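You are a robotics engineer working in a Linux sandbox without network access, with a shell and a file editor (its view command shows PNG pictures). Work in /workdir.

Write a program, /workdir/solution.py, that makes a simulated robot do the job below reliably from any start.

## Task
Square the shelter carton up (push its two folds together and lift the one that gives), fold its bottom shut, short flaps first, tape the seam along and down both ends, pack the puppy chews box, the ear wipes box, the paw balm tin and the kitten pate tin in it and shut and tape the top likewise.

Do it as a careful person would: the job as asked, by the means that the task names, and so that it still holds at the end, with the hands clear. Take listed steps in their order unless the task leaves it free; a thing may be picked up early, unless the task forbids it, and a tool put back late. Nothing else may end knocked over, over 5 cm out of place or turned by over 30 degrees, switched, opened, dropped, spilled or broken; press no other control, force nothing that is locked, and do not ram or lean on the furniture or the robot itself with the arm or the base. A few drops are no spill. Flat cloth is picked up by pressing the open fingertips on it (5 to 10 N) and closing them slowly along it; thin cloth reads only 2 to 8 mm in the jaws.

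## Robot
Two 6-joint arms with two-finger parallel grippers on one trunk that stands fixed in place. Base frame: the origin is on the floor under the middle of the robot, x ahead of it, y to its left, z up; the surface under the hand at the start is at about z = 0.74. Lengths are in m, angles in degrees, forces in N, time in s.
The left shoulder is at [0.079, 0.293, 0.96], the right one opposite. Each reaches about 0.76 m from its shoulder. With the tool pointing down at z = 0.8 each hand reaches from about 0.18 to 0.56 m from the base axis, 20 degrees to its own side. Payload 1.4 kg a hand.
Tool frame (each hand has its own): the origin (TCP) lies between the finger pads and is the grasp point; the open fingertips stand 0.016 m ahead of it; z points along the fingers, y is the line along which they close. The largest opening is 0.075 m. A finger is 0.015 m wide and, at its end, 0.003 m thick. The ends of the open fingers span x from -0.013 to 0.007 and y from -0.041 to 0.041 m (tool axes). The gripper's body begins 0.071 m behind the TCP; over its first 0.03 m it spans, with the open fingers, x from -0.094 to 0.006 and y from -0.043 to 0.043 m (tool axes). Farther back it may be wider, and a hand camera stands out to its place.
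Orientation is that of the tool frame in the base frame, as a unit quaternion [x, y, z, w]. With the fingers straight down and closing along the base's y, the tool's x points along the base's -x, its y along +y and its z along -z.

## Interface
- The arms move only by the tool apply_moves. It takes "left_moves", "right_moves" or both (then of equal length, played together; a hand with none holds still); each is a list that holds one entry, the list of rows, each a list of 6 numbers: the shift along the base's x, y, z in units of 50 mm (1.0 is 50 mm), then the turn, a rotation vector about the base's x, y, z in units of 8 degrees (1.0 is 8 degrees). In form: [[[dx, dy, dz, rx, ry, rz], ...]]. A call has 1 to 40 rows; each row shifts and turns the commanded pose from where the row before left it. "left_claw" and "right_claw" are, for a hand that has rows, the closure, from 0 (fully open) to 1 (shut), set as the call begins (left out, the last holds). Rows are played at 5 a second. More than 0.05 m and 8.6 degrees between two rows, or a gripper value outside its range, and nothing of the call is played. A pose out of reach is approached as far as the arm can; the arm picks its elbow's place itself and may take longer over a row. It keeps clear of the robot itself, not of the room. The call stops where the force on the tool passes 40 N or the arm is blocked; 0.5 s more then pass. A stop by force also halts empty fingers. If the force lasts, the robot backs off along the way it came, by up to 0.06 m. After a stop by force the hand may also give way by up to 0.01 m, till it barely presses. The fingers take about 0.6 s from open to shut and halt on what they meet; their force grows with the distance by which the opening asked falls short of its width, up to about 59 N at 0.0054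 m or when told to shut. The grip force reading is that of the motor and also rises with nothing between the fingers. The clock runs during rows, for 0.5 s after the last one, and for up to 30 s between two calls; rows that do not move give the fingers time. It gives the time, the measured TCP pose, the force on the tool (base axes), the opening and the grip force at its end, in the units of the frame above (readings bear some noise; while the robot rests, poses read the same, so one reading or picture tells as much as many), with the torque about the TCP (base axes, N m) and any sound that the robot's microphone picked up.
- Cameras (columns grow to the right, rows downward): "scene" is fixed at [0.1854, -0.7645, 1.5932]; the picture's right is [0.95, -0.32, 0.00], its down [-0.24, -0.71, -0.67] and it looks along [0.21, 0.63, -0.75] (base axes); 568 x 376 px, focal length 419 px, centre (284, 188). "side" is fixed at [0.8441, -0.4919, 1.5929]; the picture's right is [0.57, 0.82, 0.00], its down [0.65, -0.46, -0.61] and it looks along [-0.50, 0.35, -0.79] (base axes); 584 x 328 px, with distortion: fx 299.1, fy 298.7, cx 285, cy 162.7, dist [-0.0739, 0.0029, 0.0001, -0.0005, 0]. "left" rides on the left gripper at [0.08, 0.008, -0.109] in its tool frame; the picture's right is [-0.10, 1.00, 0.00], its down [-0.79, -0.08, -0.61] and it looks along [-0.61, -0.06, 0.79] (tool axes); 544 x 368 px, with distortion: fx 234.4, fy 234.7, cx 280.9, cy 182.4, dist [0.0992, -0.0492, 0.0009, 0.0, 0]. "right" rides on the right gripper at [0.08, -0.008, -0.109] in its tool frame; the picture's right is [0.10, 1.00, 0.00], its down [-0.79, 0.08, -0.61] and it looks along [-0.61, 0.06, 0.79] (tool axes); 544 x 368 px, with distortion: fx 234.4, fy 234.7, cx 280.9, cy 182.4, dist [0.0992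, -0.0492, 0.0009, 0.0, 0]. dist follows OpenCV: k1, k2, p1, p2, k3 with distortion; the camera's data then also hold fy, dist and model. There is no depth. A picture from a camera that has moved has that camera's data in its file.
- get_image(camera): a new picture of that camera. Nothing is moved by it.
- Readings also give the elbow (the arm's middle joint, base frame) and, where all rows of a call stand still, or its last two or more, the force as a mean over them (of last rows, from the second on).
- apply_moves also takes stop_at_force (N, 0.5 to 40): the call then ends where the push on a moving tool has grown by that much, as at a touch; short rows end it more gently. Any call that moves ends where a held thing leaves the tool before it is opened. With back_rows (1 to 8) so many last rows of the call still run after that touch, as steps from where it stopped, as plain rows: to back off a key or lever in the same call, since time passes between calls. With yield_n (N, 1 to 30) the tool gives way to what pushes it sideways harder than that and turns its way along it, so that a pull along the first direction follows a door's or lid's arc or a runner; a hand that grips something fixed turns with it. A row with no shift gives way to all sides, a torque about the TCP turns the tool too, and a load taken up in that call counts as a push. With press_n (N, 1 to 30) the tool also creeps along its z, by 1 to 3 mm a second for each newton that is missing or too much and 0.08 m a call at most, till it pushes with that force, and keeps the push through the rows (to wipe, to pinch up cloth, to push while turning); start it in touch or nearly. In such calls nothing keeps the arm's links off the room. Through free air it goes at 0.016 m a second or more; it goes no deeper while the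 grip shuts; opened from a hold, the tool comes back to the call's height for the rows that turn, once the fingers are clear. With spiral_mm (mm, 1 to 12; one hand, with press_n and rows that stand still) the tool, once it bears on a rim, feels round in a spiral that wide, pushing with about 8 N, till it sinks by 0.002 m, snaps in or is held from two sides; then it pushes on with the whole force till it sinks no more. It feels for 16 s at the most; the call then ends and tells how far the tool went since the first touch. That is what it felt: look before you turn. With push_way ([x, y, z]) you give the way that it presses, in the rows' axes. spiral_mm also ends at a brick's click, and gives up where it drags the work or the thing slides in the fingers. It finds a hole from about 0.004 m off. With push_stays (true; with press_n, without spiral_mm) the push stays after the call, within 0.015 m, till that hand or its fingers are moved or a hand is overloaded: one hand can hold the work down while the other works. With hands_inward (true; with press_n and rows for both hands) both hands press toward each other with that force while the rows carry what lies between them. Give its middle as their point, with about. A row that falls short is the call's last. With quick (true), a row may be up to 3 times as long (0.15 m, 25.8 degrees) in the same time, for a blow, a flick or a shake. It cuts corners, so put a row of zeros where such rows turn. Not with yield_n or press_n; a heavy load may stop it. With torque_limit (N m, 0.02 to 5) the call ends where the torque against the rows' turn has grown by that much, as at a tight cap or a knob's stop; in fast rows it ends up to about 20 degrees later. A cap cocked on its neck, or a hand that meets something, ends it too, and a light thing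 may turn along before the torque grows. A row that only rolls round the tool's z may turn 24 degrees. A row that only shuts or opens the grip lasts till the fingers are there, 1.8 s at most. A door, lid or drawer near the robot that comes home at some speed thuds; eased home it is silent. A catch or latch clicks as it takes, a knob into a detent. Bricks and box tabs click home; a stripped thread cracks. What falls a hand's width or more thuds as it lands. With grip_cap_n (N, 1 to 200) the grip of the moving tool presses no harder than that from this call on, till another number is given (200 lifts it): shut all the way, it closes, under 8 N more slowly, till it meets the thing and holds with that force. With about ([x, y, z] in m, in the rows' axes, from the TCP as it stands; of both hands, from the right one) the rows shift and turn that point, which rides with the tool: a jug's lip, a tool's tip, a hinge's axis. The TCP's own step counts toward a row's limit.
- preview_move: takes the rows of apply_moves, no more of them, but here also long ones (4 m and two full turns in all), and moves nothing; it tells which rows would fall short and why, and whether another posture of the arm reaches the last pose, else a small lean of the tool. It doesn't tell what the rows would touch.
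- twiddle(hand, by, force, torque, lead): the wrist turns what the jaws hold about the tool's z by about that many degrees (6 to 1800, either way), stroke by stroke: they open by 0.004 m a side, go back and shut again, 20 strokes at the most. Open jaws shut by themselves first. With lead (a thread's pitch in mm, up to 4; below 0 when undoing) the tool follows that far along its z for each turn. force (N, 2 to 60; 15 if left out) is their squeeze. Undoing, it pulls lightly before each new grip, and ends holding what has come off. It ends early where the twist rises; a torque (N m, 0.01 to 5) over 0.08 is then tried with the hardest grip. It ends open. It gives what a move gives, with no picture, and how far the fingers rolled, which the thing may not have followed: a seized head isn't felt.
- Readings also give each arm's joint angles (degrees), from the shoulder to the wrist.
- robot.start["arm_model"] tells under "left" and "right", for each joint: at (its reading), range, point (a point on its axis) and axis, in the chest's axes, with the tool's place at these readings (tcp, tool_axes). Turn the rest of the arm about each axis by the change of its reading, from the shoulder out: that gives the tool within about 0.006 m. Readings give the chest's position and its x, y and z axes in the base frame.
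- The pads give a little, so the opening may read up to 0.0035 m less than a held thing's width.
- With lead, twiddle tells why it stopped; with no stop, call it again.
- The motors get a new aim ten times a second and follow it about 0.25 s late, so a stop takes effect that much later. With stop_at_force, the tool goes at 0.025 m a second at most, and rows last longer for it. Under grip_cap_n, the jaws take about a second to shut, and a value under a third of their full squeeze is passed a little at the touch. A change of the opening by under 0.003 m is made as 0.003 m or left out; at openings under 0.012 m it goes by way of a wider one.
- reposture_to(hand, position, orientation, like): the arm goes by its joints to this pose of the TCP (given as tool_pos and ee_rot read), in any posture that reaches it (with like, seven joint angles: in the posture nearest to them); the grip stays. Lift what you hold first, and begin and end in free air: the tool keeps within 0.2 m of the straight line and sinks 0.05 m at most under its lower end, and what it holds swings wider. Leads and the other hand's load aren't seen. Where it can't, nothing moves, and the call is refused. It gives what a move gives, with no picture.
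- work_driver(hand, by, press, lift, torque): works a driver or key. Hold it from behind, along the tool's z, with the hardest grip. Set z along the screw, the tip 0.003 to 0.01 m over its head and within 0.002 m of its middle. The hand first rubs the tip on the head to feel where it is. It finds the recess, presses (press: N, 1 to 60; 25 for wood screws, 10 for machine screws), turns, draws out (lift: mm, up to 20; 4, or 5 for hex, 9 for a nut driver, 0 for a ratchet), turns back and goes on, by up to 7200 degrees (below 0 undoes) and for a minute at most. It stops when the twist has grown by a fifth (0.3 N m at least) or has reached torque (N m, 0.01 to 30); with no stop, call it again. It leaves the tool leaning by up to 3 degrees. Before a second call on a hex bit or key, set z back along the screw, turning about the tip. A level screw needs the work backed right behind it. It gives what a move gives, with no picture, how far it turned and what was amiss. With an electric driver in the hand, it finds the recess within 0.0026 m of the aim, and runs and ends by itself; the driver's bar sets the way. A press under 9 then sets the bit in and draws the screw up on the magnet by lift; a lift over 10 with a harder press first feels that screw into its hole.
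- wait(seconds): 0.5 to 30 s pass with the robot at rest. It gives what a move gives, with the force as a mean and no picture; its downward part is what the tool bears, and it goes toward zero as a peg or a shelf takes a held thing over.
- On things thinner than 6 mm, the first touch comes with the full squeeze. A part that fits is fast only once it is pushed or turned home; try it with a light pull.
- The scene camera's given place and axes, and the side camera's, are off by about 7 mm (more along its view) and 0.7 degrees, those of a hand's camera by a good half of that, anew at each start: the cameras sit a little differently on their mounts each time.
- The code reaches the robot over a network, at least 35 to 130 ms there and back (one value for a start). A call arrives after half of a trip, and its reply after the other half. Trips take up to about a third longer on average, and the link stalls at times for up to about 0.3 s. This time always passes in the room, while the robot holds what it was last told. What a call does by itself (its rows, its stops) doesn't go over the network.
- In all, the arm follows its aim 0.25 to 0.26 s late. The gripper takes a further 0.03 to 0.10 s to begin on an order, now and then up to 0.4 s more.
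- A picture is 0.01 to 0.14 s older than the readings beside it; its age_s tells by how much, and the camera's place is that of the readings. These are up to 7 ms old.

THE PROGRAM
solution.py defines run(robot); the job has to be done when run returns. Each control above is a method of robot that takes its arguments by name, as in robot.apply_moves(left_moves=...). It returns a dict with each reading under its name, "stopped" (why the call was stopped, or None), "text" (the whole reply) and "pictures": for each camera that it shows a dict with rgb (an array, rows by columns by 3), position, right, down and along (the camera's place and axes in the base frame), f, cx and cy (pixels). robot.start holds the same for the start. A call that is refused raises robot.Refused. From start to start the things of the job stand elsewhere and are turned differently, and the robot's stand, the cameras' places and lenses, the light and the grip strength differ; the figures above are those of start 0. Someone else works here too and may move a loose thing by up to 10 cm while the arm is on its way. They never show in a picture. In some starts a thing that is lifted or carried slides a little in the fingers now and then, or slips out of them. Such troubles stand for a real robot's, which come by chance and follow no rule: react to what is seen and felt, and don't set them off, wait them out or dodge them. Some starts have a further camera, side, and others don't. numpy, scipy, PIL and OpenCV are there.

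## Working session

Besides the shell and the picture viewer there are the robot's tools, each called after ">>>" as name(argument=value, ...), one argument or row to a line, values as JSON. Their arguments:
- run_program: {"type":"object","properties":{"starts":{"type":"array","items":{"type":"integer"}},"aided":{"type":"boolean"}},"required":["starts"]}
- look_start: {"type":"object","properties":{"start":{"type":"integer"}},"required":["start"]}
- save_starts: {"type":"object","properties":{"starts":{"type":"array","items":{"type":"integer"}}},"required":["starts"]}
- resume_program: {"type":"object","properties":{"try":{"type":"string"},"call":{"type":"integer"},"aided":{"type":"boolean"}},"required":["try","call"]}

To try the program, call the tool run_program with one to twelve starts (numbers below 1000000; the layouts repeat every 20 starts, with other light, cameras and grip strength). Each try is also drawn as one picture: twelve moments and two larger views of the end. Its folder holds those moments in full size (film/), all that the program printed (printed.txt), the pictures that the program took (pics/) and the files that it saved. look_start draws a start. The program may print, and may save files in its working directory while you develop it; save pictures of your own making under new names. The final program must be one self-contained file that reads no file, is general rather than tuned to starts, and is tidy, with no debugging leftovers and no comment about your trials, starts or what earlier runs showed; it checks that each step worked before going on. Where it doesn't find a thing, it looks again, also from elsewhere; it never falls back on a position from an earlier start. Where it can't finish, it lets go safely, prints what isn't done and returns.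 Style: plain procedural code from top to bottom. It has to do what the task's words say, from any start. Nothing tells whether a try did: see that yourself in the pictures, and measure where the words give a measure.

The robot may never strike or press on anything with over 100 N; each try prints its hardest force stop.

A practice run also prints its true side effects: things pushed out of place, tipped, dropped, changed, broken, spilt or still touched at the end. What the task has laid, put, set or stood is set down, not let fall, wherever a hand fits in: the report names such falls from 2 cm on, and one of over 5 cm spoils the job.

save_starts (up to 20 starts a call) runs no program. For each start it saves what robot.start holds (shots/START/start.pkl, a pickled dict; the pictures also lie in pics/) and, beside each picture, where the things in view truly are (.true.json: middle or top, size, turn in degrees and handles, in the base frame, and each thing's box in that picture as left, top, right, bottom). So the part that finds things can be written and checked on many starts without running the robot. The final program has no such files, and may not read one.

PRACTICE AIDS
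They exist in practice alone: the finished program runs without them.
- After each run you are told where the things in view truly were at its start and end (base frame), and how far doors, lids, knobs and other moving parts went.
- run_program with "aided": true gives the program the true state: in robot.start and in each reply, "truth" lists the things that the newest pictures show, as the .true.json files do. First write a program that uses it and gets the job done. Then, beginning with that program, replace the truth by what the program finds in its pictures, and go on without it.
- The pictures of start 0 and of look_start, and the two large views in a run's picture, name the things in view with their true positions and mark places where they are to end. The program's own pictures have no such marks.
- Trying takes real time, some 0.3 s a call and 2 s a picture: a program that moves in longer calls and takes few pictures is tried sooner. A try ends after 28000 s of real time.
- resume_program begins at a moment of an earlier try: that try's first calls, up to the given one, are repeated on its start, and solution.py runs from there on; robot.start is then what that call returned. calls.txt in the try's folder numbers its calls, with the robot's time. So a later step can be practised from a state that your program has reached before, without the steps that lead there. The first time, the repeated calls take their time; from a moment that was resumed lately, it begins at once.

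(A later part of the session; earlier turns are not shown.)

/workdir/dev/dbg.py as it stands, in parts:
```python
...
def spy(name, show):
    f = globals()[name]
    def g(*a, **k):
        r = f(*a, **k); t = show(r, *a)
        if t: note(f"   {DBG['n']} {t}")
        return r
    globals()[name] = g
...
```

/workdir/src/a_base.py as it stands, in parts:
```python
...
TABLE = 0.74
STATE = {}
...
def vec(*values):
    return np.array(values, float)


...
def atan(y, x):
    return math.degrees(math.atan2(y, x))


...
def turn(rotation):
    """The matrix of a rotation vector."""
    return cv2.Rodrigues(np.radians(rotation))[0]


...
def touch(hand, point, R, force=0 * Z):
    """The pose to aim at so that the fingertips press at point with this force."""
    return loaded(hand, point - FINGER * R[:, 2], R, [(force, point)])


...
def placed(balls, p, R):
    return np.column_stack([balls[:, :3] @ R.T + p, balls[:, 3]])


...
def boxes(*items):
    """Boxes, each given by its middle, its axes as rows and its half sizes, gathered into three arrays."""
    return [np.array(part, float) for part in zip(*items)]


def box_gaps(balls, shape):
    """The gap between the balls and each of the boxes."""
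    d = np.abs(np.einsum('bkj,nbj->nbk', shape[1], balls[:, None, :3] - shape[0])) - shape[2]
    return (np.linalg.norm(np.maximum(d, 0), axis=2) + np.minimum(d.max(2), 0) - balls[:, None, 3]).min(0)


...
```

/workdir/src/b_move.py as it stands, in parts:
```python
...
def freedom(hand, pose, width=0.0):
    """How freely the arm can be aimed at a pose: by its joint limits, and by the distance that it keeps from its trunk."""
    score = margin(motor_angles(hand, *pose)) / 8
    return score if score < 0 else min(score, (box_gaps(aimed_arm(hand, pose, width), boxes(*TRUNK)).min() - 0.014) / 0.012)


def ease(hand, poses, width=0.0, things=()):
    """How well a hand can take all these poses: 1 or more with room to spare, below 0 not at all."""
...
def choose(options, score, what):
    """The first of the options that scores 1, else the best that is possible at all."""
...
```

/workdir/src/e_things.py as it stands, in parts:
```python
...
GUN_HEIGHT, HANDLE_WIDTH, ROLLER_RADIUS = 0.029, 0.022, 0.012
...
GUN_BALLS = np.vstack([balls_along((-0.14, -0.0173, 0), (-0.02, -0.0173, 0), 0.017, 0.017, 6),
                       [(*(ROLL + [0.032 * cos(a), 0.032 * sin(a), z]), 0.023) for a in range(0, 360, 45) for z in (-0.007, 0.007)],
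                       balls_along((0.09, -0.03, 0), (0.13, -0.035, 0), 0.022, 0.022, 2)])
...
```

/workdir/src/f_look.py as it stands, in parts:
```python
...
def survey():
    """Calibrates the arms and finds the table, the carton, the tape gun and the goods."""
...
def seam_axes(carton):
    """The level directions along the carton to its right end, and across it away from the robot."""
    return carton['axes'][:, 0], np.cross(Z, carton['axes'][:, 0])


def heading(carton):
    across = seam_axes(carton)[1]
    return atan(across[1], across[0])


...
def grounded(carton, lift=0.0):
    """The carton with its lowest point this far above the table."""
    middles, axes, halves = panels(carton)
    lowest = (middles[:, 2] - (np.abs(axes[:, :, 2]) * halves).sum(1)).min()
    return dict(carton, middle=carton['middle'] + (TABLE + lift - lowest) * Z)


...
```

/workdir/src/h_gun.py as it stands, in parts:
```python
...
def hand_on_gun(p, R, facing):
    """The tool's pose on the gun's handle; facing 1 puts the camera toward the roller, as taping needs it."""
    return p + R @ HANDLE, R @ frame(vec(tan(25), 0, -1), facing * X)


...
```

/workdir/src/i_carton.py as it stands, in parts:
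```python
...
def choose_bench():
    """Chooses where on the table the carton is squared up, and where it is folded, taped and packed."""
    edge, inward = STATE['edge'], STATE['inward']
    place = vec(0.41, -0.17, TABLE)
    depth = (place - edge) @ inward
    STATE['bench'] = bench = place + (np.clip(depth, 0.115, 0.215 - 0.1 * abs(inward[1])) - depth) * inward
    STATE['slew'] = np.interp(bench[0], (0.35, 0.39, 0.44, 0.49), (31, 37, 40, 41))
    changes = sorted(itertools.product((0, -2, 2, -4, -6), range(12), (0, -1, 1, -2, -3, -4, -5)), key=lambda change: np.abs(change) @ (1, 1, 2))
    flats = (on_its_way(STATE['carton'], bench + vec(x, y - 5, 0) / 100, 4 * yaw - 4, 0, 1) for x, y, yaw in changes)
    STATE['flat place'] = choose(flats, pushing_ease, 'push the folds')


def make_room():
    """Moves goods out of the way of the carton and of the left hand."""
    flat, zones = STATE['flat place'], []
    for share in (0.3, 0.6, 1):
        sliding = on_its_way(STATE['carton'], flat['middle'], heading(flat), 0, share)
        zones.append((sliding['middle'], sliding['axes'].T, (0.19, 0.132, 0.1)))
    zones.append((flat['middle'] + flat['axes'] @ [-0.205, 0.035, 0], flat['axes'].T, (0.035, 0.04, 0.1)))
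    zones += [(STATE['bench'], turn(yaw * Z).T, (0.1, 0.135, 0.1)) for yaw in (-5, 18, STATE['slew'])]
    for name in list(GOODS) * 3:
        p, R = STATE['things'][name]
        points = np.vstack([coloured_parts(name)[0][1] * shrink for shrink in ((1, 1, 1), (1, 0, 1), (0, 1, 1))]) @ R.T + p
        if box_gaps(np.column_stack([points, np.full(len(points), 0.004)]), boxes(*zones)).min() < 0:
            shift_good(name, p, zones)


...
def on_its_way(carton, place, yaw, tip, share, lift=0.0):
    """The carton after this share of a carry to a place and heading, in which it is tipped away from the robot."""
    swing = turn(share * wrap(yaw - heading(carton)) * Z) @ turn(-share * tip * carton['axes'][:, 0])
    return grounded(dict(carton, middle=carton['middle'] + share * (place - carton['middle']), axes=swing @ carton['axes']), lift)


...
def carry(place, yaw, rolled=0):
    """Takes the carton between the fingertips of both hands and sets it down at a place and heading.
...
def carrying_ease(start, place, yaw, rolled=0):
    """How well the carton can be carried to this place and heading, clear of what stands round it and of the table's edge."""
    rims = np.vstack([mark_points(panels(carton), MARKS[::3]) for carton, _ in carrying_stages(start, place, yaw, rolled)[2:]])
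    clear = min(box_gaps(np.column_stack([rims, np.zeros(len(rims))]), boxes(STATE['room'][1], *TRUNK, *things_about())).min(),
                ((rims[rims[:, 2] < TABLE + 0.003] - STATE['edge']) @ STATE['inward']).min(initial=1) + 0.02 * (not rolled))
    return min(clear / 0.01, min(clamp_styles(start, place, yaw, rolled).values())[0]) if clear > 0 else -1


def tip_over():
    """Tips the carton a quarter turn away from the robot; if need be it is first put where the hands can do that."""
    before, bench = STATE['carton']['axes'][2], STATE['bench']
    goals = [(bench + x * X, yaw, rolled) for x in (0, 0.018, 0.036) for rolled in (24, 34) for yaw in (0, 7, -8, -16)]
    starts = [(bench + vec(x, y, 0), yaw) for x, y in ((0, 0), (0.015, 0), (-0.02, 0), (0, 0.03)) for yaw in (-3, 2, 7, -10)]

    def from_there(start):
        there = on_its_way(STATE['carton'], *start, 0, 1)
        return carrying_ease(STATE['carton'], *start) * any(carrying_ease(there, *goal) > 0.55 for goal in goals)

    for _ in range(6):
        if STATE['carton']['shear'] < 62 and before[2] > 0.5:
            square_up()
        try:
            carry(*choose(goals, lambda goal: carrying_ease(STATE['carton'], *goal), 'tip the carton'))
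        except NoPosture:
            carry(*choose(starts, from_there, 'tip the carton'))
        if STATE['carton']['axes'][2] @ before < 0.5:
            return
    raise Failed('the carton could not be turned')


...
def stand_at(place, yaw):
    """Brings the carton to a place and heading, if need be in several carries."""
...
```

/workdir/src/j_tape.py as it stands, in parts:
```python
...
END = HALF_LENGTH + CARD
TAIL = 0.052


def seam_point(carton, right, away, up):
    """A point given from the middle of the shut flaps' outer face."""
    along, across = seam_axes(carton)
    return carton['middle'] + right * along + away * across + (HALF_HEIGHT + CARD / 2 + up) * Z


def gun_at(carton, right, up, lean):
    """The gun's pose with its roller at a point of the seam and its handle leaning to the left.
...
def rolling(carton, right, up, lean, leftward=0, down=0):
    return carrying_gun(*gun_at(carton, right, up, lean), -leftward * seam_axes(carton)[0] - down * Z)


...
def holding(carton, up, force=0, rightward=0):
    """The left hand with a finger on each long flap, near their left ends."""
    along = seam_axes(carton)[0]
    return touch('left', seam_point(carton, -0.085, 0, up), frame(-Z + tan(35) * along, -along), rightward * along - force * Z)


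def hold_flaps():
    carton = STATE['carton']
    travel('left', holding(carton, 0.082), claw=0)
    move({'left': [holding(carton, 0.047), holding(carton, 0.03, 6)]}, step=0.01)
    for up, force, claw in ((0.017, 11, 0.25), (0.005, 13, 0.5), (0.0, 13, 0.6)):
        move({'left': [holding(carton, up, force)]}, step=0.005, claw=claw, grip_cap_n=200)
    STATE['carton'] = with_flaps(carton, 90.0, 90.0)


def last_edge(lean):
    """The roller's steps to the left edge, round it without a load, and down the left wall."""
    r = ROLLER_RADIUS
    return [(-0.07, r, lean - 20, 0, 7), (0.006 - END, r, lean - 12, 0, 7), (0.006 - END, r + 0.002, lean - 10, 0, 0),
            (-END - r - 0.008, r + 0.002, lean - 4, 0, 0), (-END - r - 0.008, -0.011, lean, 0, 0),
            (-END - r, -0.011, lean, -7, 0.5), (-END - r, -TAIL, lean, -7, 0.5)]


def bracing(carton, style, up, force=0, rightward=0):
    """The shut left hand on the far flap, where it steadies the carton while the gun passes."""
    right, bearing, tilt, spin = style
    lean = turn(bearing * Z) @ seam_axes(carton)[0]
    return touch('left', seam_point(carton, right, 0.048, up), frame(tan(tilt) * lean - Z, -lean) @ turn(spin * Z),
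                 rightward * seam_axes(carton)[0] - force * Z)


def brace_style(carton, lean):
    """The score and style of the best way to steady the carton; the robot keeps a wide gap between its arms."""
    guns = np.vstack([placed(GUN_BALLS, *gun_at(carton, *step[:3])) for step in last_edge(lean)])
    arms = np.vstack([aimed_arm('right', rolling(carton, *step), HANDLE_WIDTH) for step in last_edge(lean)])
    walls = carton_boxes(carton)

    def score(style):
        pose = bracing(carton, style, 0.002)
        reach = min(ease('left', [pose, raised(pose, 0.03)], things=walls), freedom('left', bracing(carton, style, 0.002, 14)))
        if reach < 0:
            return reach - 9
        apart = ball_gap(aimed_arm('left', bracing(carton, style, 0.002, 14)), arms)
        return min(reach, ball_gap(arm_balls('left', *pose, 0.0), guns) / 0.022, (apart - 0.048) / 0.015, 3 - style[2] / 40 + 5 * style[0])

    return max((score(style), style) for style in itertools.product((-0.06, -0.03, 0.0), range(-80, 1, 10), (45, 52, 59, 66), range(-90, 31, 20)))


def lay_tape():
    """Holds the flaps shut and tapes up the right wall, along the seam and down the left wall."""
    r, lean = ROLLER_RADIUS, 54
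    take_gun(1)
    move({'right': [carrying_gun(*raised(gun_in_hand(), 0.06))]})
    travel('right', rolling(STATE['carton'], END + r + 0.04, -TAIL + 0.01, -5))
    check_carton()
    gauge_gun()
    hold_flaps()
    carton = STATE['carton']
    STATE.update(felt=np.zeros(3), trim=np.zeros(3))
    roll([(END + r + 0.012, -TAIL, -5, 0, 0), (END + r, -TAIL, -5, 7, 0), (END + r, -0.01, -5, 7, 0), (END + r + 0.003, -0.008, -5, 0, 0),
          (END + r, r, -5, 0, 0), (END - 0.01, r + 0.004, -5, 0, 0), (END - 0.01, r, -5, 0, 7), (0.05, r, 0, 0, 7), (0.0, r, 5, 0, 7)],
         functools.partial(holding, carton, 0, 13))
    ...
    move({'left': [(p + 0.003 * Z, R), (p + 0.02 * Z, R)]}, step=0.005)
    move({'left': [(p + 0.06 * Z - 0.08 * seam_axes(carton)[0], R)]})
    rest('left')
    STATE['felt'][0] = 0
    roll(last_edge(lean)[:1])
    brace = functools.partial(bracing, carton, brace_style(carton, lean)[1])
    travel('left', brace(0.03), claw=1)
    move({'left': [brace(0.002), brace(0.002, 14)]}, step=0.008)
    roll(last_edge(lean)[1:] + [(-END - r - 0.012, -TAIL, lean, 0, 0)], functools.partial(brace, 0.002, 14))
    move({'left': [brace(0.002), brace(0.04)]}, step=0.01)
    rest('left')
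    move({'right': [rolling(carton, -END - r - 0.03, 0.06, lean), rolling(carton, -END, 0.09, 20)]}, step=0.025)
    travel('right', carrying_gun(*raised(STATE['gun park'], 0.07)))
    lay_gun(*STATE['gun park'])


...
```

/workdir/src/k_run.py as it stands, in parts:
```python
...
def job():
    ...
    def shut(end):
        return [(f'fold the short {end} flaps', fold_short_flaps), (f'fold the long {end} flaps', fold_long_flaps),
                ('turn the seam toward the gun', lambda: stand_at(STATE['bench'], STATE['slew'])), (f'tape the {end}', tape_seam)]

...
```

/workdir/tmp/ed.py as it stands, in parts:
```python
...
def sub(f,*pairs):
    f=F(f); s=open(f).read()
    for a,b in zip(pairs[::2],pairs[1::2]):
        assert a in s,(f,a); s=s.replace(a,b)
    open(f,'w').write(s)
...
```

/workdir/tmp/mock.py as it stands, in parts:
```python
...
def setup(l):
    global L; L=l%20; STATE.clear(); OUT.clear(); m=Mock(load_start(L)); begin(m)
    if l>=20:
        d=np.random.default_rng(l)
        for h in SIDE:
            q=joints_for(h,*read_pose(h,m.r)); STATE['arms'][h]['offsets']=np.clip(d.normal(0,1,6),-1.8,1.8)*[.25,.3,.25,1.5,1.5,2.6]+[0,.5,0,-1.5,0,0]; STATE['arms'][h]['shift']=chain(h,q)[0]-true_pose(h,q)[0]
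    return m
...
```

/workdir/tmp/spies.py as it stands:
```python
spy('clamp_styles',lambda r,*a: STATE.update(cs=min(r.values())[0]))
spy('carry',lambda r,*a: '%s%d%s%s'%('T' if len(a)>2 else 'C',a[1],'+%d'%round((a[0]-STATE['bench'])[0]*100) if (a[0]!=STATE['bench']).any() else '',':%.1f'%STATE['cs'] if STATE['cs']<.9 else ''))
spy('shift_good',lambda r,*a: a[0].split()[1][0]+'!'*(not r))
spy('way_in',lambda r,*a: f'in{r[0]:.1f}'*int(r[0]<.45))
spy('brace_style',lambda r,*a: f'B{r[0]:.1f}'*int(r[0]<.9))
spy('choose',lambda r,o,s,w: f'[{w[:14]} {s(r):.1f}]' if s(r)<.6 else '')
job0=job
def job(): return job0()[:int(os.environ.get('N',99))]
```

```bash
cd /workdir && cat src/g_goods.py src/h_gun.py; cat tmp/lab.py; cat tmp/all.sh
```

```text
# ---------------------------------------------------------------- handling the goods

# Where each good goes: to the right of the carton's middle, and away from the robot.
SLOTS = {'puppy chews box': (-0.05, 0.037), 'ear wipes box': (0.039, 0.04),
         'paw balm tin': (-0.031, -0.026), 'kitten pate tin': (0.03, -0.02)}
TILTS, LEANS = (0, 10, -10, 20, -20, 30, -30, -42), (0, 10, -10, 20, -20, 28, -28)


def raised(pose, height):
    return pose[0] + height * Z, pose[1]


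def drawn_back(pose, distance):
    """The pose moved up between the fingers."""
    closing = pose[1][:, 1]
    return pose[0] + distance * unit(Z - closing[2] * closing), pose[1]


def hand_on_good(name, place, yaw, tilt, lean=0):
    """The tool's pose on a good: the fingers close along yaw near its top, tilted about that line and leaning along it."""
    half = GOODS[name][1]
    R = turn(yaw * Z) @ turn(lean * Y) @ turn(tilt * X) @ frame(-Z, Y)
    return place + (half[2] - 0.011 - 0.4 * half[0] * abs(sin(lean))) * Z - FINGER * R[:, 2], R


def grasp_ease(hand, name, pose):
    """How well a hand can come down to this pose round a good, with room for its open fingers."""
    width, others = 2 * GOODS[name][1][0] + 0.018, things_about(name) + carton_boxes()
    score = ease(hand, [pose, drawn_back(pose, 0.05)], width, others)
    return score if score < 0 else min(score, box_gaps(arm_balls(hand, *pose, width), boxes(*others)).min() / 0.008 + 0.5)


def grasps(hand, name, place, R, tilts, leans=(0,)):
    """The ways to take a good that lies at this pose, the best first: score, hand, yaw, tilt and lean of each."""
    yaws = atan(R[1, 0], R[0, 0]) + np.arange(0, 360, 20 if name.endswith('tin') else 180)
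    return sorted(((min(grasp_ease(hand, name, hand_on_good(name, place, yaw, tilt, lean)), 2 - abs(tilt - tilts[0]) / 50 - abs(lean) / 25),
                    hand, yaw, tilt, lean) for yaw, tilt, lean in itertools.product(yaws, tilts, leans)), reverse=True)


def good_balls(name, place, yaw):
    half = GOODS[name][1]
    corners = np.column_stack([block(half - 0.013) * (0.7 if name.endswith('tin') else 1), np.full(8, 0.013)])
    return placed(np.vstack([corners, corners * [1, 0, 1, 1]]), place, turn(yaw * Z))


def pick(name, hand, *style):
    """Takes a good from the table, if a last look shows it still in its place; tells whether the hand has it."""
    place, width = STATE['things'][name][0], 2 * GOODS[name][1][0]
    rest(OTHER[hand])
    travel(hand, drawn_back(hand_on_good(name, place, *style), 0.055), claw=claw_for(width + 0.018))
    if not spot(photograph(hand), name, place, 0.15) or np.linalg.norm(STATE['things'][name][0] - place) > 0.016:
        return False
    place = (place + STATE['things'][name][0]) / 2
    pose = hand_on_good(name, place, *style)
    if move({hand: [drawn_back(pose, 0.03), pose]}, step=0.016) and np.linalg.norm(tool(hand)[0] - pose[0]) < 0.008:
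        grip(hand, 1, pause=6, grip_cap_n=12)
        if holds(hand, width) and opening(hand) < width + 0.005:
            take_up(hand, name, width, good_balls(name, place, style[0]))
            move({hand: [drawn_back(pose, 0.045)]}, step=0.016)
            return True
    grip(hand, claw_for(width + 0.018))
    move({hand: [drawn_back(pose, 0.055)]})
    return False


def free_places(name, near, yaws, zones):
    """Places on the table, the nearest first, each with a yaw at which a good is clear of the other things and of the zones."""
    cells = GRID[::4, ::4][on_work_strip(GRID[::4, ::4], 0.035)]
    shape = boxes(*things_about(name), *carton_boxes(), *STATE['room'][1:], CLUTTER, *zones)
    for cell in sorted(cells[np.linalg.norm(cells - near[:2], axis=1) < 0.35], key=lambda cell: np.linalg.norm(cell - near[:2])):
        place = vec(*cell, TABLE + GOODS[name][1][2])
        yield from ((place, yaw) for yaw in yaws if box_gaps(good_balls(name, place, yaw), shape).min() > 0.015)


def shift_good(name, near, zones=(), suits=lambda place, R: True):
    """Tries once to put a good at a free place near a point, one that suits; tells whether there was a way to try."""
    options = sorted(grasp for hand in SIDE for grasp in grasps(hand, name, *STATE['things'][name], TILTS, LEANS))
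    options = {(hand, tilt): (score, hand, yaw, tilt, lean) for score, hand, yaw, tilt, lean in options if score > 0.05}
    plans = ((grasp, place, yaw) for grasp in sorted(options.values(), reverse=True)
             for place, yaw in free_places(name, near, grasp[2] + vec(*sorted(range(-150, 181, 30), key=abs)), zones)
             if grasp_ease(grasp[1], name, hand_on_good(name, place, yaw, grasp[3])) >= 0.9 and suits(place, turn(yaw * Z)))
    plan = next(plans, None)
    if plan is None:
        return False
    (_, hand, *style), place, yaw = plan
    if not pick(name, hand, *style):
        look_at(name)
        return True
    pose = hand_on_good(name, place, yaw, style[1])
    travel(hand, raised(pose, 0.045))
    move({hand: [raised(pose, 0.002)]}, step=0.015)
    release(0.01)
    STATE['things'][name] = place, turn(yaw * Z)
    move({hand: [raised(pose, 0.06)]})
    return True


def way_in(name):
    """The score, tilt and poses with which the right hand can best lower a good to its slot between the upright flaps.

    It comes in upright over the seam and leans out to the slot on the way down."""
    carton, half, (right, away) = STATE['carton'], GOODS[name][1], SLOTS[name]
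    along, across = seam_axes(carton)
    place = carton['middle'] + right * along + (CARD + half[2] + 0.009 - HALF_HEIGHT) * Z
    walls, ways = boxes(*carton_boxes()), []
    skews = (0, -8, 8, -16, 16) if name.endswith('tin') else (0, -6, 6)
    for side, skew, tilt, lean in itertools.product((0, 180), skews, range(-18, 25, 6), range(-20, 21, 5)):
        way = [hand_on_good(name, place + share * away * across + height * Z, heading(carton) + side + skew, tilt, share * lean - (1 - share) * 8 * cos(side))
               for height, share in ((0.18, 0), (0.1, 0.5), (0.04, 1), (0, 1))]
        score = ease('right', way[::3], 0.06)
        if score > 0:
            balls = np.vstack([arm_balls('right', *pose, 2 * half[0] + 0.004) for pose in way[1:]])
            score = min(score, 0.5 + box_gaps(balls, walls).min() / 0.02)
        ways.append((score, tilt, way))
    return max(ways, key=lambda way: way[0])


def in_carton(name):
    """Whether a good shows on the carton's floor, from where the right hand is or from two other places."""
    carton, (colour, half) = STATE['carton'], GOODS[name]
    inside = (np.abs((GRID - carton['middle'][:2]) @ np.array(seam_axes(carton))[:, :2].T) < (HALF_LENGTH, HALF_WIDTH)).all(2)
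    others = (look_from('right', carton['middle'], around(carton['middle'], bearing, 75, 0.36)) for bearing in (-90, 180))
    return any(top_view(pics, 2 * (CARD + half[2]), colour)[0][inside].sum() * CELL ** 2 > 0.0005
               for pics in itertools.chain([photograph('right')], others))


def bring_within_reach(name, tilts):
    """Moves a good to where the right hand can take it, or else moves another good out of the way of that."""
    handy = STATE['bench'] + [-0.065, 0.21, 0]
    if shift_good(name, handy, suits=lambda p, R: grasps('right', name, p, R, tilts)[0][0] > 1.3):
        return
    zones = [(handy, np.eye(3), (0.07, 0.11, 0.1)), (STATE['things'][name][0], np.eye(3), (0.08, 0.08, 0.1))]
    gaps = {other: box_gaps(np.r_[p, 0.04][None], boxes(*zones)).min() for other, (p, _) in STATE['things'].items() if other not in (name, GUN)}
    if not any(shift_good(other, STATE['things'][other][0], zones) for other in sorted(gaps, key=gaps.get) if gaps[other] < 0):
        raise NoPosture(f'no way to move the {name}')


def pack(name):
    """Puts a good into the carton with the right hand; if need be it is first brought within that hand's reach."""
    if name not in STATE['things']:
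        return
    look_at(name)
    for _ in range(12):
        score, tilt, way = way_in(name)
        if score < 0.1:
            raise NoPosture('the hand does not fit into the carton')
        tilts = (tilt, tilt - 6, tilt + 6, tilt - math.copysign(12, tilt))
        score, *grasp = grasps('right', name, *STATE['things'][name], tilts)[0]
        if score < 0.7:
            bring_within_reach(name, tilts)
            continue
        check_carton(0.007)
        if pick(name, *grasp):
            travel('right', way[0])
            move({'right': way[1:-1]}, step=0.02)
            move({'right': way[-1:]}, step=0.01)
            release(0.008)
            move({'right': way[-2::-1]})
            return
        look_at(name)
    raise Failed(f'the {name} could not be packed')


# ---------------------------------------------------------------- handling the tape gun

def hand_on_gun(p, R, facing):
    """The tool's pose on the gun's handle; facing 1 puts the camera toward the roller, as taping needs it."""
    return p + R @ HANDLE, R @ frame(vec(tan(25), 0, -1), facing * X)


def carrying_gun(p, R, force=0 * Z):
    """The pose to aim at so that the held gun has this pose and its roller presses with this force."""
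    place, axes = STATE['gun grasp']
    return loaded('right', p + R @ place, R @ axes, [(force, p + R @ ROLLER), (3.6 * Z, p + R @ [0.016, -0.004, 0])])


def gun_in_hand():
    (p, R), (place, axes) = tool('right'), STATE['gun grasp']
    return p - R @ axes.T @ place, R @ axes.T


def take_gun(facing):
    for _ in range(4):
        look_at(GUN)
        p, R = STATE['things'][GUN]
        STATE.setdefault('gun home', (p, R))
        pose = hand_on_gun(p, R, facing)
        travel('right', raised(pose, 0.08), claw=0.15)
        if move({'right': [pose]}) and np.linalg.norm(tool('right')[0] - pose[0]) < 0.01:
            grip('right', 1, pause=4, grip_cap_n=200)
        if holds('right', HANDLE_WIDTH) and opening('right') < HANDLE_WIDTH + 0.005:
            STATE['gun grasp'] = hand_on_gun(0 * Z, np.eye(3), facing)
            take_up('right', GUN, HANDLE_WIDTH, placed(GUN_BALLS, p, R))
            move({'right': [carrying_gun(p + 0.014 * Z, R)]}, step=0.015)
            return p, R
        grip('right', 0)
        move({'right': [raised(pose, 0.08)]})
    raise Failed('the tape gun could not be taken')


def lay_gun(p, R):
    """Carries the gun, low over the table, to this pose and lets go of it there."""
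    place, axes = STATE['gun grasp']
    pose = p + R @ place, R @ axes
    move({'right': [carrying_gun(p + 0.014 * Z, R)]}, step=0.02)
    move({'right': [pose]}, step=0.01)
    release(0.04)
    STATE['things'][GUN] = p, R
    move({'right': [raised(pose, 0.08)]})


def table_beside(point):
    """How far to the right of a point the table is seen to go on."""
    table = top_view(STATE['last look'], 0.0, 'table')[0]
    offsets = GRID[cv2.erode(table, disc(0.005)) > 0.5] - point[:2]
    beside = offsets[np.abs(offsets @ STATE['inward'][:2] + 0.05) < 0.1] @ np.cross(STATE['inward'], Z)[:2]
    return np.percentile(np.r_[beside[beside > 0], 0], 98)


def park_gun():
    """Lays the gun a little aside, and turned so that the hand can take it the way round that taping needs."""
    take_gun(-1)
    p, R = STATE['gun home']
    hub = p + R @ ROLL
    hub = hub - np.clip(min(hub[1] + 0.6, table_beside(hub) - 0.06), 0, 0.12) * np.cross(Z, STATE['inward'])
    poses = [(hub - nearer * STATE['inward'] - turn(yaw * Z) @ R @ ROLL, turn(yaw * Z) @ R)
             for nearer in (0, 0.03, -0.03, 0.06) for yaw in range(0, 100, 5)]

    def score(pose):
        grasps = [raised(hand_on_gun(*pose, facing), height) for facing in (1, -1) for height in (0, 0.08)]
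        clear = box_gaps(placed(GUN_BALLS, *pose), boxes(STATE['room'][1], *things_about(), *carton_boxes())).min()
        return min(ease('right', grasps, 0.06) / 1.5, clear / 0.005)

    STATE['gun park'] = choose(poses, score, 'take the gun')
    lay_gun(*STATE['gun park'])


def put_gun_back():
    take_gun(-1)
    lay_gun(*STATE['gun home'])
__name__='lab'; exec(open('/workdir/tmp/mock.py').read())
setup(13)
def stage(x,y,yaw,k,depth=None,short=None,long=None):
    """carton after k quarter tips"""
    edge=vec(x-(depth or np.interp(x,[.38,.42],[.2,.115])),y,TABLE); STATE.update(edge=edge,inward=X,things={},room=furniture(edge,np.eye(3)))
    c=dict(middle=vec(x,y,1),axes=turn(yaw*Z)@turn(90*k*Y)@turn(-90*Z),shear=90. if k else 78.,bottom=np.full(4,90.*(k>1)),top=np.zeros(4))
    STATE['carton']=grounded(with_flaps(c,long,short)); return STATE['carton']
def why(hand,poses,width=0.,things=()):
    o=[]
    for i,(p,R) in enumerate(poses):
        q=motor_angles(hand,p,R); m=np.minimum(q-Q_LOW,Q_HIGH-q); o.append((m.min()/8,f'#{i} j{m.argmin()+1}={q[m.argmin()]:.0f}'))
        b=arm_balls(hand,p,R,width); stem=b[np.linalg.norm(b[:,:3]-p,axis=1)>.05]
        for bs,sh,sc,nm in ((arm_balls(hand,*chain(hand,q)[:2],width)+[0,0,0,.014],boxes(*TRUNK),.012,'trunk'),(stem,boxes(*STATE['room'],*things),.008,'box')):
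            g=np.array([box_gaps(e[None],sh) for e in bs]); k,j=np.unravel_index(g.argmin(),g.shape); o.append((g.min()/sc,f'#{i} {nm}{j} {g.min()*1000:.0f}mm ball {fm(1000*R.T@(bs[k,:3]-p))}'))
    return ' | '.join(f'{a:.1f} {b}' for a,b in sorted(o)[:3])
def until(l,k,fail=False):
    """mock state before step k (cached); with fail, run step k until it fails and return the frames"""
    f=f'/tmp/st_{l}_{k}.pkl'; m=setup(l)
    if os.path.exists(f) and not os.environ.get('FRESH'):
        st,m.c,m.r=pickle.load(open(f,'rb')); STATE.update(st)
    else:
        for name,g in job()[:k]: g()
        pickle.dump(({a:b for a,b in STATE.items() if a!='robot'},m.c,m.r),open(f,'wb'))
    if fail:
        try: job()[k][1]()
        except Failed as e: print('failed:',e); return {fr.f_code.co_name:fr.f_locals for fr,_ in traceback.walk_tb(e.__traceback__)}
def plan_view(extra=()):
    im=np.full((300,600,3),255,np.uint8); px=lambda P: np.column_stack([(0.45-P[:,1])*500,(0.65-P[:,0])*500]).astype(np.int32)
    for bs,col in (([STATE['room'][0],TRUNK[0],CLUTTER],(200,200,200)),(STATE['room'][2:],(0,0,0)),(carton_boxes(),(0,100,180)),(things_about(),(200,0,0)),(extra,(0,0,255))):
        for m,A,h in bs: cv2.polylines(im,[cv2.convexHull(px(block(np.array(h))@A+m))],True,col,1)
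    e=STATE['edge']+.37*STATE['inward']; lf=np.cross(Z,STATE['inward']); cv2.polylines(im,[px(np.array([e-lf,e+lf]))],False,(0,0,0)); return im
export OMP_NUM_THREADS=1 OPENBLAS_NUM_THREADS=1; cd /workdir; python3 tmp/mock.py ${1:-0 1 2 3 4 5 6 7 8 9} > tmp/o0 2>&1 & python3 tmp/mock.py ${2:-10 11 12 13 14 15 16 17 18 19} > tmp/o1 2>&1; wait; cat tmp/o0 tmp/o1
```

```bash
cd /workdir && cat tmp/mock.py | head -120; cat tmp/ed.py
```

```text
"""kinematic run of the whole job without perception: python3 tmp/mock.py layouts..."""
exec(open('/workdir/tmp/new.py').read())
import traceback
LAY=pickle.load(open('/workdir/tmp/lay.pkl','rb'))
class Mock:
    class Refused(Exception): pass
    def __init__(s,start): s.start=start; s.r={k:v for k,v in start.items() if k!='pictures'}; s.r['stopped']=None; s.c={h:read_pose(h,start) for h in SIDE}; s.n=0
    def apply_moves(s,**k):
        for h in SIDE:
            if h+'_moves' in k:
                p,R=s.c[h]; rows=k[h+'_moves'][0]; assert 1<=len(rows)<=40
                for row in rows:
                    assert np.linalg.norm(row[:3])<=1.0001 and np.linalg.norm(row[3:])<=1.07,row
                    p=p+np.array(row[:3])*.05; R=turn(np.array(row[3:])*8)@R
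                s.c[h]=p,R; s.r[h+'_tool_pos']=list(p); s.r[h+'_ee_rot']=list(Rotation.from_matrix(R).as_quat())
                tp=true_pose(h,joints_for(h,p,R))[0]; e=next((v for a,v in UNL[::-1] if np.linalg.norm(a-tp)<.0004),None)
                if e: p,R=chain(h,motor_angles(h,*e))[:2]; s.r[h+'_tool_pos']=list(p); s.r[h+'_ee_rot']=list(Rotation.from_matrix(R).as_quat())
                if h+'_claw' in k:
                    w=(1-k[h+'_claw'])*.075
                    for n,(c,A) in STATE['things'].items():
                        if np.linalg.norm((c+A@HANDLE if n==GUN else c)-true_pose(h,joints_for(h,p,R))[0])<.025: w=max(w,.022 if n==GUN else 2*GOODS[n][1][0])
                    s.r[h+'_gripper_width']=w; s.r[h+'_grip_force']=10
        s.n+=1; s.r['clock']+=.7+.2*len(rows); return dict(s.r)
UNL=[]; loaded0=loaded
def loaded(h,p,R,F):
    o=loaded0(h,p,R,F); UNL.append((o[0],(p,R))); del UNL[:-80]; return o
def photograph(*n): STATE['np']=STATE.get('np',0)+len(n); return []
def table_beside(*a): return .13
def spot(*a,**k): return 1.0
def in_carton(*a): return True
def visible(*a): return np.zeros(1)
def card_covered(p,c): return 0
def located(p): return p
def fit_parts(pics,n,p,R,s): return (p,R),99,1
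look_from0=look_from
def look_from(*a,**k): look_from0(*a,**k); return [dict(eye=(Z,))]
def fit_carton(pics,g): fit_carton.k=getattr(fit_carton,'k',0)+1; return g,1-fit_carton.k*1e-5
def TUBES(l):
    c={tuple(t['centre']) for f in glob.glob(f'/workdir/shots/{l}/pics/*.true.json') for t in json.load(open(f))['things'] if t['name']=='treat tube'}
    if not c: return []
    c=vec(*min(c)); i=LAY[l]['into']; return [c+k*.11*i-.012*(k>1)*np.cross(Z,i) for k in range(3)]
def survey():
    e=LAY[L]; STATE['carton']=dict(middle=e['c'],axes=turn(e['yaw']*Z),shear=2.,bottom=np.zeros(4),top=np.zeros(4)); i=e['into']; A=np.array([i,np.cross(Z,i),Z])
    edge=vec(*e['c'][:2],TABLE); edge=edge+(e['edge']-edge@i)*i; STATE.update(edge=edge,inward=i,room=furniture(edge,A))
    for n,t in e['items'].items(): STATE['things'][n]=vec(*t['centre']),turn(t['yaw']*Z)
    R=turn(e['gy']*Z); STATE['things'][GUN]=vec(*e['hub'],TABLE+GUN_HEIGHT)-R@ROLL,R
    STATE['room']+=[(vec(*c[:2],TABLE),np.eye(3),(.026,.033,.085)) for c in TUBES(L)]
    for h in SIDE: grip(h,1); rest(h)
OUT=[]
def spy(name,show):
    f=globals()[name]
    def g(*a,**k):
        r=f(*a,**k); t=show(r,*a)
        if t: OUT.append(t)
        return r
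    globals()[name]=g
if os.path.exists('/workdir/tmp/spies.py'): exec(open('/workdir/tmp/spies.py').read())
def setup(l):
    global L; L=l%20; STATE.clear(); OUT.clear(); m=Mock(load_start(L)); begin(m)
    if l>=20:
        d=np.random.default_rng(l)
        for h in SIDE:
            q=joints_for(h,*read_pose(h,m.r)); STATE['arms'][h]['offsets']=np.clip(d.normal(0,1,6),-1.8,1.8)*[.25,.3,.25,1.5,1.5,2.6]+[0,.5,0,-1.5,0,0]; STATE['arms'][h]['shift']=chain(h,q)[0]-true_pose(h,q)[0]
    return m
if __name__=='__main__':
  for l in map(int,sys.argv[1:]):
    m=setup(l); t0=time.time()
    for k,(name,f) in enumerate(job()):
        try: f()
        except Failed as e: OUT.append(f'FAIL {k} {name}: {e} @'+'<'.join(f'{x.name}:{x.lineno}' for x in traceback.extract_tb(e.__traceback__)[-1:0:-1] if x.name!='g')); break
    print(l,f"x{STATE['bench'][0]*100:.0f}",*OUT,flush=True)
import glob,re
def F(k): return glob.glob(f'/workdir/src/{k}_*.py')[0] if len(k)==1 else k
def sub(f,*pairs):
    f=F(f); s=open(f).read()
    for a,b in zip(pairs[::2],pairs[1::2]):
        assert a in s,(f,a); s=s.replace(a,b)
    open(f,'w').write(s)
def redef(f,name,text):
    """replace a top-level function"""
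    f=F(f); s=open(f).read(); m=re.search(r'^def '+name+r'\(.*?(?=\n\n\n|\n*\Z)',s,re.S|re.M); assert m,name
    open(f,'w').write(s[:m.start()]+text.strip('\n')+s[m.end():] if text else s[:m.start()-3]+s[m.end():])
```

```bash
cd /workdir && cat tmp/spies.py; cat > tmp/br.py <<'E'
exec(open('/workdir/tmp/lab.py').read())
rows=[]
for l in range(20):
    setup(l); survey(); 
    edge,inward=STATE['edge'],STATE['inward']; place=vec(.41,-.17,TABLE); depth=(place-edge)@inward
    b=place+(np.clip(depth,.115,.215-.1*abs(inward[1]))-depth)*inward
    rows.append((round(b[0]*1000),round(b[1]*1000),round((b-edge)@inward*1000),round(atan(inward[1],inward[0])),l))
print(sorted(rows))
E
python3 tmp/br.py
```

```text
spy('clamp_styles',lambda r,*a: STATE.update(cs=min(r.values())[0]))
spy('carry',lambda r,*a: '%s%d%s%s'%('T' if len(a)>2 else 'C',a[1],'+%d'%round((a[0]-STATE['bench'])[0]*100) if (a[0]!=STATE['bench']).any() else '',':%.1f'%STATE['cs'] if STATE['cs']<.9 else ''))
spy('shift_good',lambda r,*a: a[0].split()[1][0]+'!'*(not r))
spy('way_in',lambda r,*a: f'in{r[0]:.1f}'*int(r[0]<.45))
spy('brace_style',lambda r,*a: f'B{r[0]:.1f}'*int(r[0]<.9))
spy('choose',lambda r,o,s,w: f'[{w[:14]} {s(r):.1f}]' if s(r)<.6 else '')
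job0=job
def job(): return job0()[:int(os.environ.get('N',99))]
[(352, -168, 212, -2, 6), (357, -171, 213, 1, 8), (381, -148, 155, -37, 1), (385, -169, 212, -2, 2), (391, -170, 213, 1, 19), (391, -169, 210, -3, 0), (408, -170, 206, -5, 5), (410, -170, 122, 5, 17), (410, -170, 125, 6, 14), (410, -170, 133, 5, 16), (410, -170, 143, -2, 11), (410, -170, 148, -2, 18), (410, -170, 162, -6, 4), (410, -170, 183, 4, 13), (410, -170, 184, -1, 10), (410, -170, 187, -2, 3), (410, -170, 190, 0, 15), (437, -168, 115, 5, 9), (443, -172, 115, -4, 12), (492, -174, 115, -3, 7)]
```

```bash
cd /workdir && python3 - <<'E'
exec(open('tmp/ed.py').read())
sub('j',"""    right, bearing, tilt, spin = style
    lean = turn(bearing * Z) @ seam_axes(carton)[0]
    return touch('left', seam_point(carton, right, 0.048, up),""","""    right, away, bearing, tilt, spin = style
    lean = turn(bearing * Z) @ seam_axes(carton)[0]
    return touch('left', seam_point(carton, right, away, up),""",
"3 - style[2] / 40 + 5 * style[0])","3.5 + np.dot(style, (5, -10, 0, -0.025, 0)))",
"""    return max((score(style), style) for style in itertools.product((-0.06, -0.03, 0.0), range(-80, 1, 10), (45, 52, 59, 66), range(-90, 31, 20)))""",
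"""    styles = itertools.product((-0.06, -0.03, 0.0), (0.048, 0.059), range(-78, 1, 10), (45, 52, 59, 66, 72), range(-90, 31, 20))
    return max((score(style), style) for style in styles)""")
E
cat > tmp/br.py <<'E'
exec(open('/workdir/tmp/lab.py').read())
def ev(l,dx,dy,ds,k):
    setup(l); survey()
    edge,inward=STATE['edge'],STATE['inward']; place=vec(.41,-.17,TABLE); depth=(place-edge)@inward
    b=place+(np.clip(depth,.115,.215-.1*abs(inward[1]))-depth)*inward
    slew=np.interp(b[0], (0.35, 0.39, 0.44, 0.49), (31, 37, 40, 41))+ds
    STATE['things']={}
    c=dict(middle=b+vec(dx,dy,0),axes=turn(slew*Z)@turn(90*k*Y)@turn(-90*Z),shear=90.,bottom=np.full(4,90.),top=np.full(4,90.*(k==3)))
    c=STATE['carton']=grounded(c); STATE['gun grasp']=hand_on_gun(0*Z,np.eye(3),1)
    r=ROLLER_RADIUS
    first=[(END + r + 0.04, -TAIL+.01, -5, 0, 0), (END + r, -TAIL, -5, 7, 0), (END - 0.01, r, -5, 0, 7), (0.0, r, 5, 0, 7)]
    f1=min(freedom('right',rolling(c,*s),HANDLE_WIDTH) for s in first); f2=min(freedom('right',rolling(c,*s),HANDLE_WIDTH) for s in last_edge(54))
    g=box_gaps(np.vstack([placed(GUN_BALLS,*gun_at(c,*s[:3])) for s in first]),boxes(STATE['room'][1])).min()
    h=min(freedom('left',holding(c,0,13),.03),ease('left',[holding(c,.082)],.075))
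    s,st=brace_style(c,54)
    return f'{f1:.1f}/{f2:.1f}/h{h:.1f}/g{g*1000:.0f}/B{s:.1f} t{st[3]} a{st[1]*1000:.0f}'
for l in map(int,sys.argv[1].split()):
    for dx,dy,ds in eval(sys.argv[2]):
        t=time.time(); print(l,dx,dy,ds,'|',ev(l,dx,dy,ds,1),'|',ev(l,dx,dy,ds,3),flush=True)
E
export OMP_NUM_THREADS=1; time (python3 tmp/br.py "26 21" "[(0,0,0),(.015,-.04,0),(.015,-.06,0),(.015,-.04,3)]" > tmp/o0 & python3 tmp/br.py "22 33" "[(0,0,0),(.0,-.02,0),(.015,-.04,0),(0,-.04,0)]" > tmp/o1; wait); cat tmp/o0 tmp/o1
```

```text
26 0 0 0 | 4.2/0.3/h5.2/g54/B1.0 t66 a59 | 4.2/0.5/h1.9/g32/B0.3 t72 a59
26 0.015 -0.04 0 | 3.7/1.1/h4.9/g38/B1.2 t59 a48 | 3.7/1.3/h3.1/g16/B1.1 t59 a59
26 0.015 -0.06 0 | 3.4/1.1/h4.4/g38/B1.3 t52 a59 | 3.4/1.3/h3.1/g16/B1.3 t52 a59
26 0.015 -0.04 3 | 3.5/0.5/h4.9/g28/B1.5 t45 a59 | 3.5/0.8/h2.2/g6/B1.5 t45 a59
21 0 0 0 | 4.2/1.1/h5.1/g12/B1.0 t66 a59 | 4.2/1.2/h2.9/g-10/B0.8 t72 a59
21 0.015 -0.04 0 | 3.7/1.8/h4.8/g-23/B1.2 t59 a48 | 3.7/1.8/h4.2/g-44/B1.3 t52 a59
21 0.015 -0.06 0 | 3.4/1.9/h4.2/g-34/B1.4 t66 a48 | 3.4/1.8/h4.2/g-56/B1.5 t52 a59
21 0.015 -0.04 3 | 3.5/1.5/h4.8/g-26/B1.5 t45 a59 | 3.5/1.6/h3.4/g-48/B1.6 t52 a48
22 0 0 0 | 4.0/1.8/h4.8/g37/B1.3 t52 a59 | 4.0/1.6/h2.8/g16/B1.2 t59 a48
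22 0.0 -0.02 0 | 3.8/1.8/h4.5/g37/B1.4 t45 a59 | 3.8/1.5/h2.8/g15/B1.4 t52 a59
22 0.015 -0.04 0 | 3.6/2.2/h4.1/g22/B1.4 t59 a48 | 3.6/1.8/h4.0/g0/B1.5 t45 a59
22 0 -0.04 0 | 3.5/1.9/h4.3/g36/B1.5 t45 a59 | 3.5/1.5/h2.8/g14/B1.6 t52 a48
33 0 0 0 | 4.2/1.8/h4.5/g78/B1.2 t59 a48 | 4.2/1.9/h4.6/g57/B1.2 t59 a48
33 0.0 -0.02 0 | 3.9/1.9/h3.9/g80/B1.3 t66 a48 | 3.9/1.9/h4.4/g58/B1.4 t59 a48
33 0.015 -0.04 0 | 3.7/2.2/h2.0/g67/B1.3 t52 a59 | 3.7/2.1/h4.2/g45/B1.4 t59 a48
33 0 -0.04 0 | 3.7/1.9/h2.8/g81/B1.4 t52 a59 | 3.7/1.8/h4.3/g59/B1.5 t45 a59
real	1m47.010s
user	3m26.821s
sys	0m0.177s
```

```bash
cd /workdir && python3 - <<'E'
exec(open('tmp/ed.py').read())
sub('i',"""    STATE['slew'] = np.interp(bench[0], (0.35, 0.39, 0.44, 0.49), (31, 37, 40, 41))
""","""    slew = np.interp(bench[0], (0.35, 0.39, 0.44, 0.49), (31, 37, 40, 41))
    shut = dict(STATE['carton'], shear=90.0, bottom=np.full(4, 90.0), top=np.full(4, 90.0))
    stands = [(bench + vec(x, y, 0), slew + yaw) for yaw in (0, -4) for x in (0, 0.015, -0.015) for y in (-0.015, -0.04)]
    STATE['taping stand'] = choose(stands, lambda stand: taping_ease(on_its_way(shut, *stand, 90, 1)), 'tape the carton')
""",
"""    zones += [(STATE['bench'], turn(yaw * Z).T, (0.1, 0.135, 0.1)) for yaw in (-5, 18, STATE['slew'])]""",
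"""    zones += [(place, turn(yaw * Z).T, (0.1, 0.135, 0.1)) for place, yaw in ((STATE['bench'], -5), (STATE['bench'], 18), STATE['taping stand'])]""",
"""        return carrying_ease(STATE['carton'], *start) * any(""","""        return max(carrying_ease(STATE['carton'], *start), 0.2) * any(""",
"""            carry(*choose(starts, from_there, 'tip the carton'))""","""            carry_toward(*choose(starts, from_there, 'tip the carton'))""",
"""def tip_over():""",'''def carry_toward(place, yaw):
    """Carries the carton to a place and heading, or as far round as the hands get in one go."""
    carton = STATE['carton']
    goals = [(place + x * X, yaw + rest * (heading(carton) - yaw)) for rest in (0, 0.4, 0.65, 0.8) for x in (0, 0.012, -0.012)]
    carry(*choose(goals, lambda goal: 2 * carrying_ease(carton, *goal), 'turn the carton'))


def tip_over():''',
"""        carton = STATE['carton']
        goals = [(place + x * X, yaw + rest * (heading(carton) - yaw)) for rest in (0, 0.4, 0.65) for x in (0, 0.012, -0.012)]
        carry(*choose(goals, lambda goal: 2 * carrying_ease(carton, *goal), 'turn the carton'))
""","""        carry_toward(place, yaw)
""")
sub('k',"stand_at(STATE['bench'], STATE['slew'])","stand_at(*STATE['taping stand'])")
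sub('j',"TAIL = 0.052\n","TAIL = 0.052\nLEAN = 54\nREADY = END + ROLLER_RADIUS + 0.03, -0.02, -5\n",
"def last_edge(lean):","def last_edge():","    r = ROLLER_RADIUS\n    return [(-0.07","    r, lean = ROLLER_RADIUS, LEAN\n    return [(-0.07",
"last_edge(lean)","last_edge()","brace_style(carton, lean)","brace_style(carton)",
"    r, lean = ROLLER_RADIUS, 54\n","    r = ROLLER_RADIUS\n",
"rolling(STATE['carton'], END + r + 0.04, -TAIL + 0.01, -5)","rolling(STATE['carton'], *READY)",
"[(-END - r - 0.012, -TAIL, lean, 0, 0)]","[(-END - r - 0.012, -TAIL, LEAN, 0, 0)]",
"rolling(carton, -END - r - 0.03, 0.06, lean)","rolling(carton, -END - r - 0.03, 0.06, LEAN)",
"def lay_tape():",'''def taping_ease(carton):
    """How well both hands can tape a carton that stands like this, clear of the boards behind it."""
    STATE['gun grasp'] = hand_on_gun(0 * Z, np.eye(3), 1)
    score = min(*(freedom('right', rolling(carton, *step), HANDLE_WIDTH) for step in [READY] + last_edge()),
                0.5 + box_gaps(placed(GUN_BALLS, *gun_at(carton, *READY)), boxes(*STATE['room'][1:])).min() / 0.02)
    return min(score, brace_style(carton)[0] / 1.1) if score > 0 else score


def lay_tape():''')
E
grep -n "slew" dev/dbg.py tmp/spies.py; cat >> tmp/spies.py <<'E'
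spy('choose_bench',lambda r: 'S%d,%d,%d'%(*np.round((STATE['taping stand'][0]-STATE['bench'])[:2]*1000),STATE['taping stand'][1]))
E
time sh tmp/all.sh "21 26 22 27" "28 41 33 46"
```

```text
21 x38 B-0.2 B-0.6 B0.1 [tape the carto 0.5] S-15,-40,31 w p T-16:0.7 C31+-2:0.6 T7+4:0.7 T0 c w b C31+-2
26 x35 B0.8 S15,-40,31 c p T-8 C31+2 [tip the carton 0.5] T7+4:0.5 T0 c w b C31+2
22 x38 S0,-15,36 c T0 C36+0 T7 T0 c p C36+0
27 x49 S0,-15,41 c p T0 C41+0 [look 0.5] T0+4 T0 c! p c w b p C41+0
28 x36 S0,-15,32 b p T0 C32+0 C-3 T0+2 T0 c! b c C32+0
41 x38 B0.6 B0.8 B-1.0 B-1.2 B-0.8 B0.2 B0.8 S-15,-15,35 w b p T-16 C35+-2 T7+4:0.7 T0 c w b C35+-2 B0.8
33 x41 S0,-15,38 T0 C38+0 T7 T0 w p C38+0
46 x35 B0.9 B0.6 S15,-40,31 c p T-8 C31+2 [tip the carton 0.3] T7+4:0.3 T0 c w b C31+2
real	5m35.003s
user	10m29.570s
sys	0m4.441s
```

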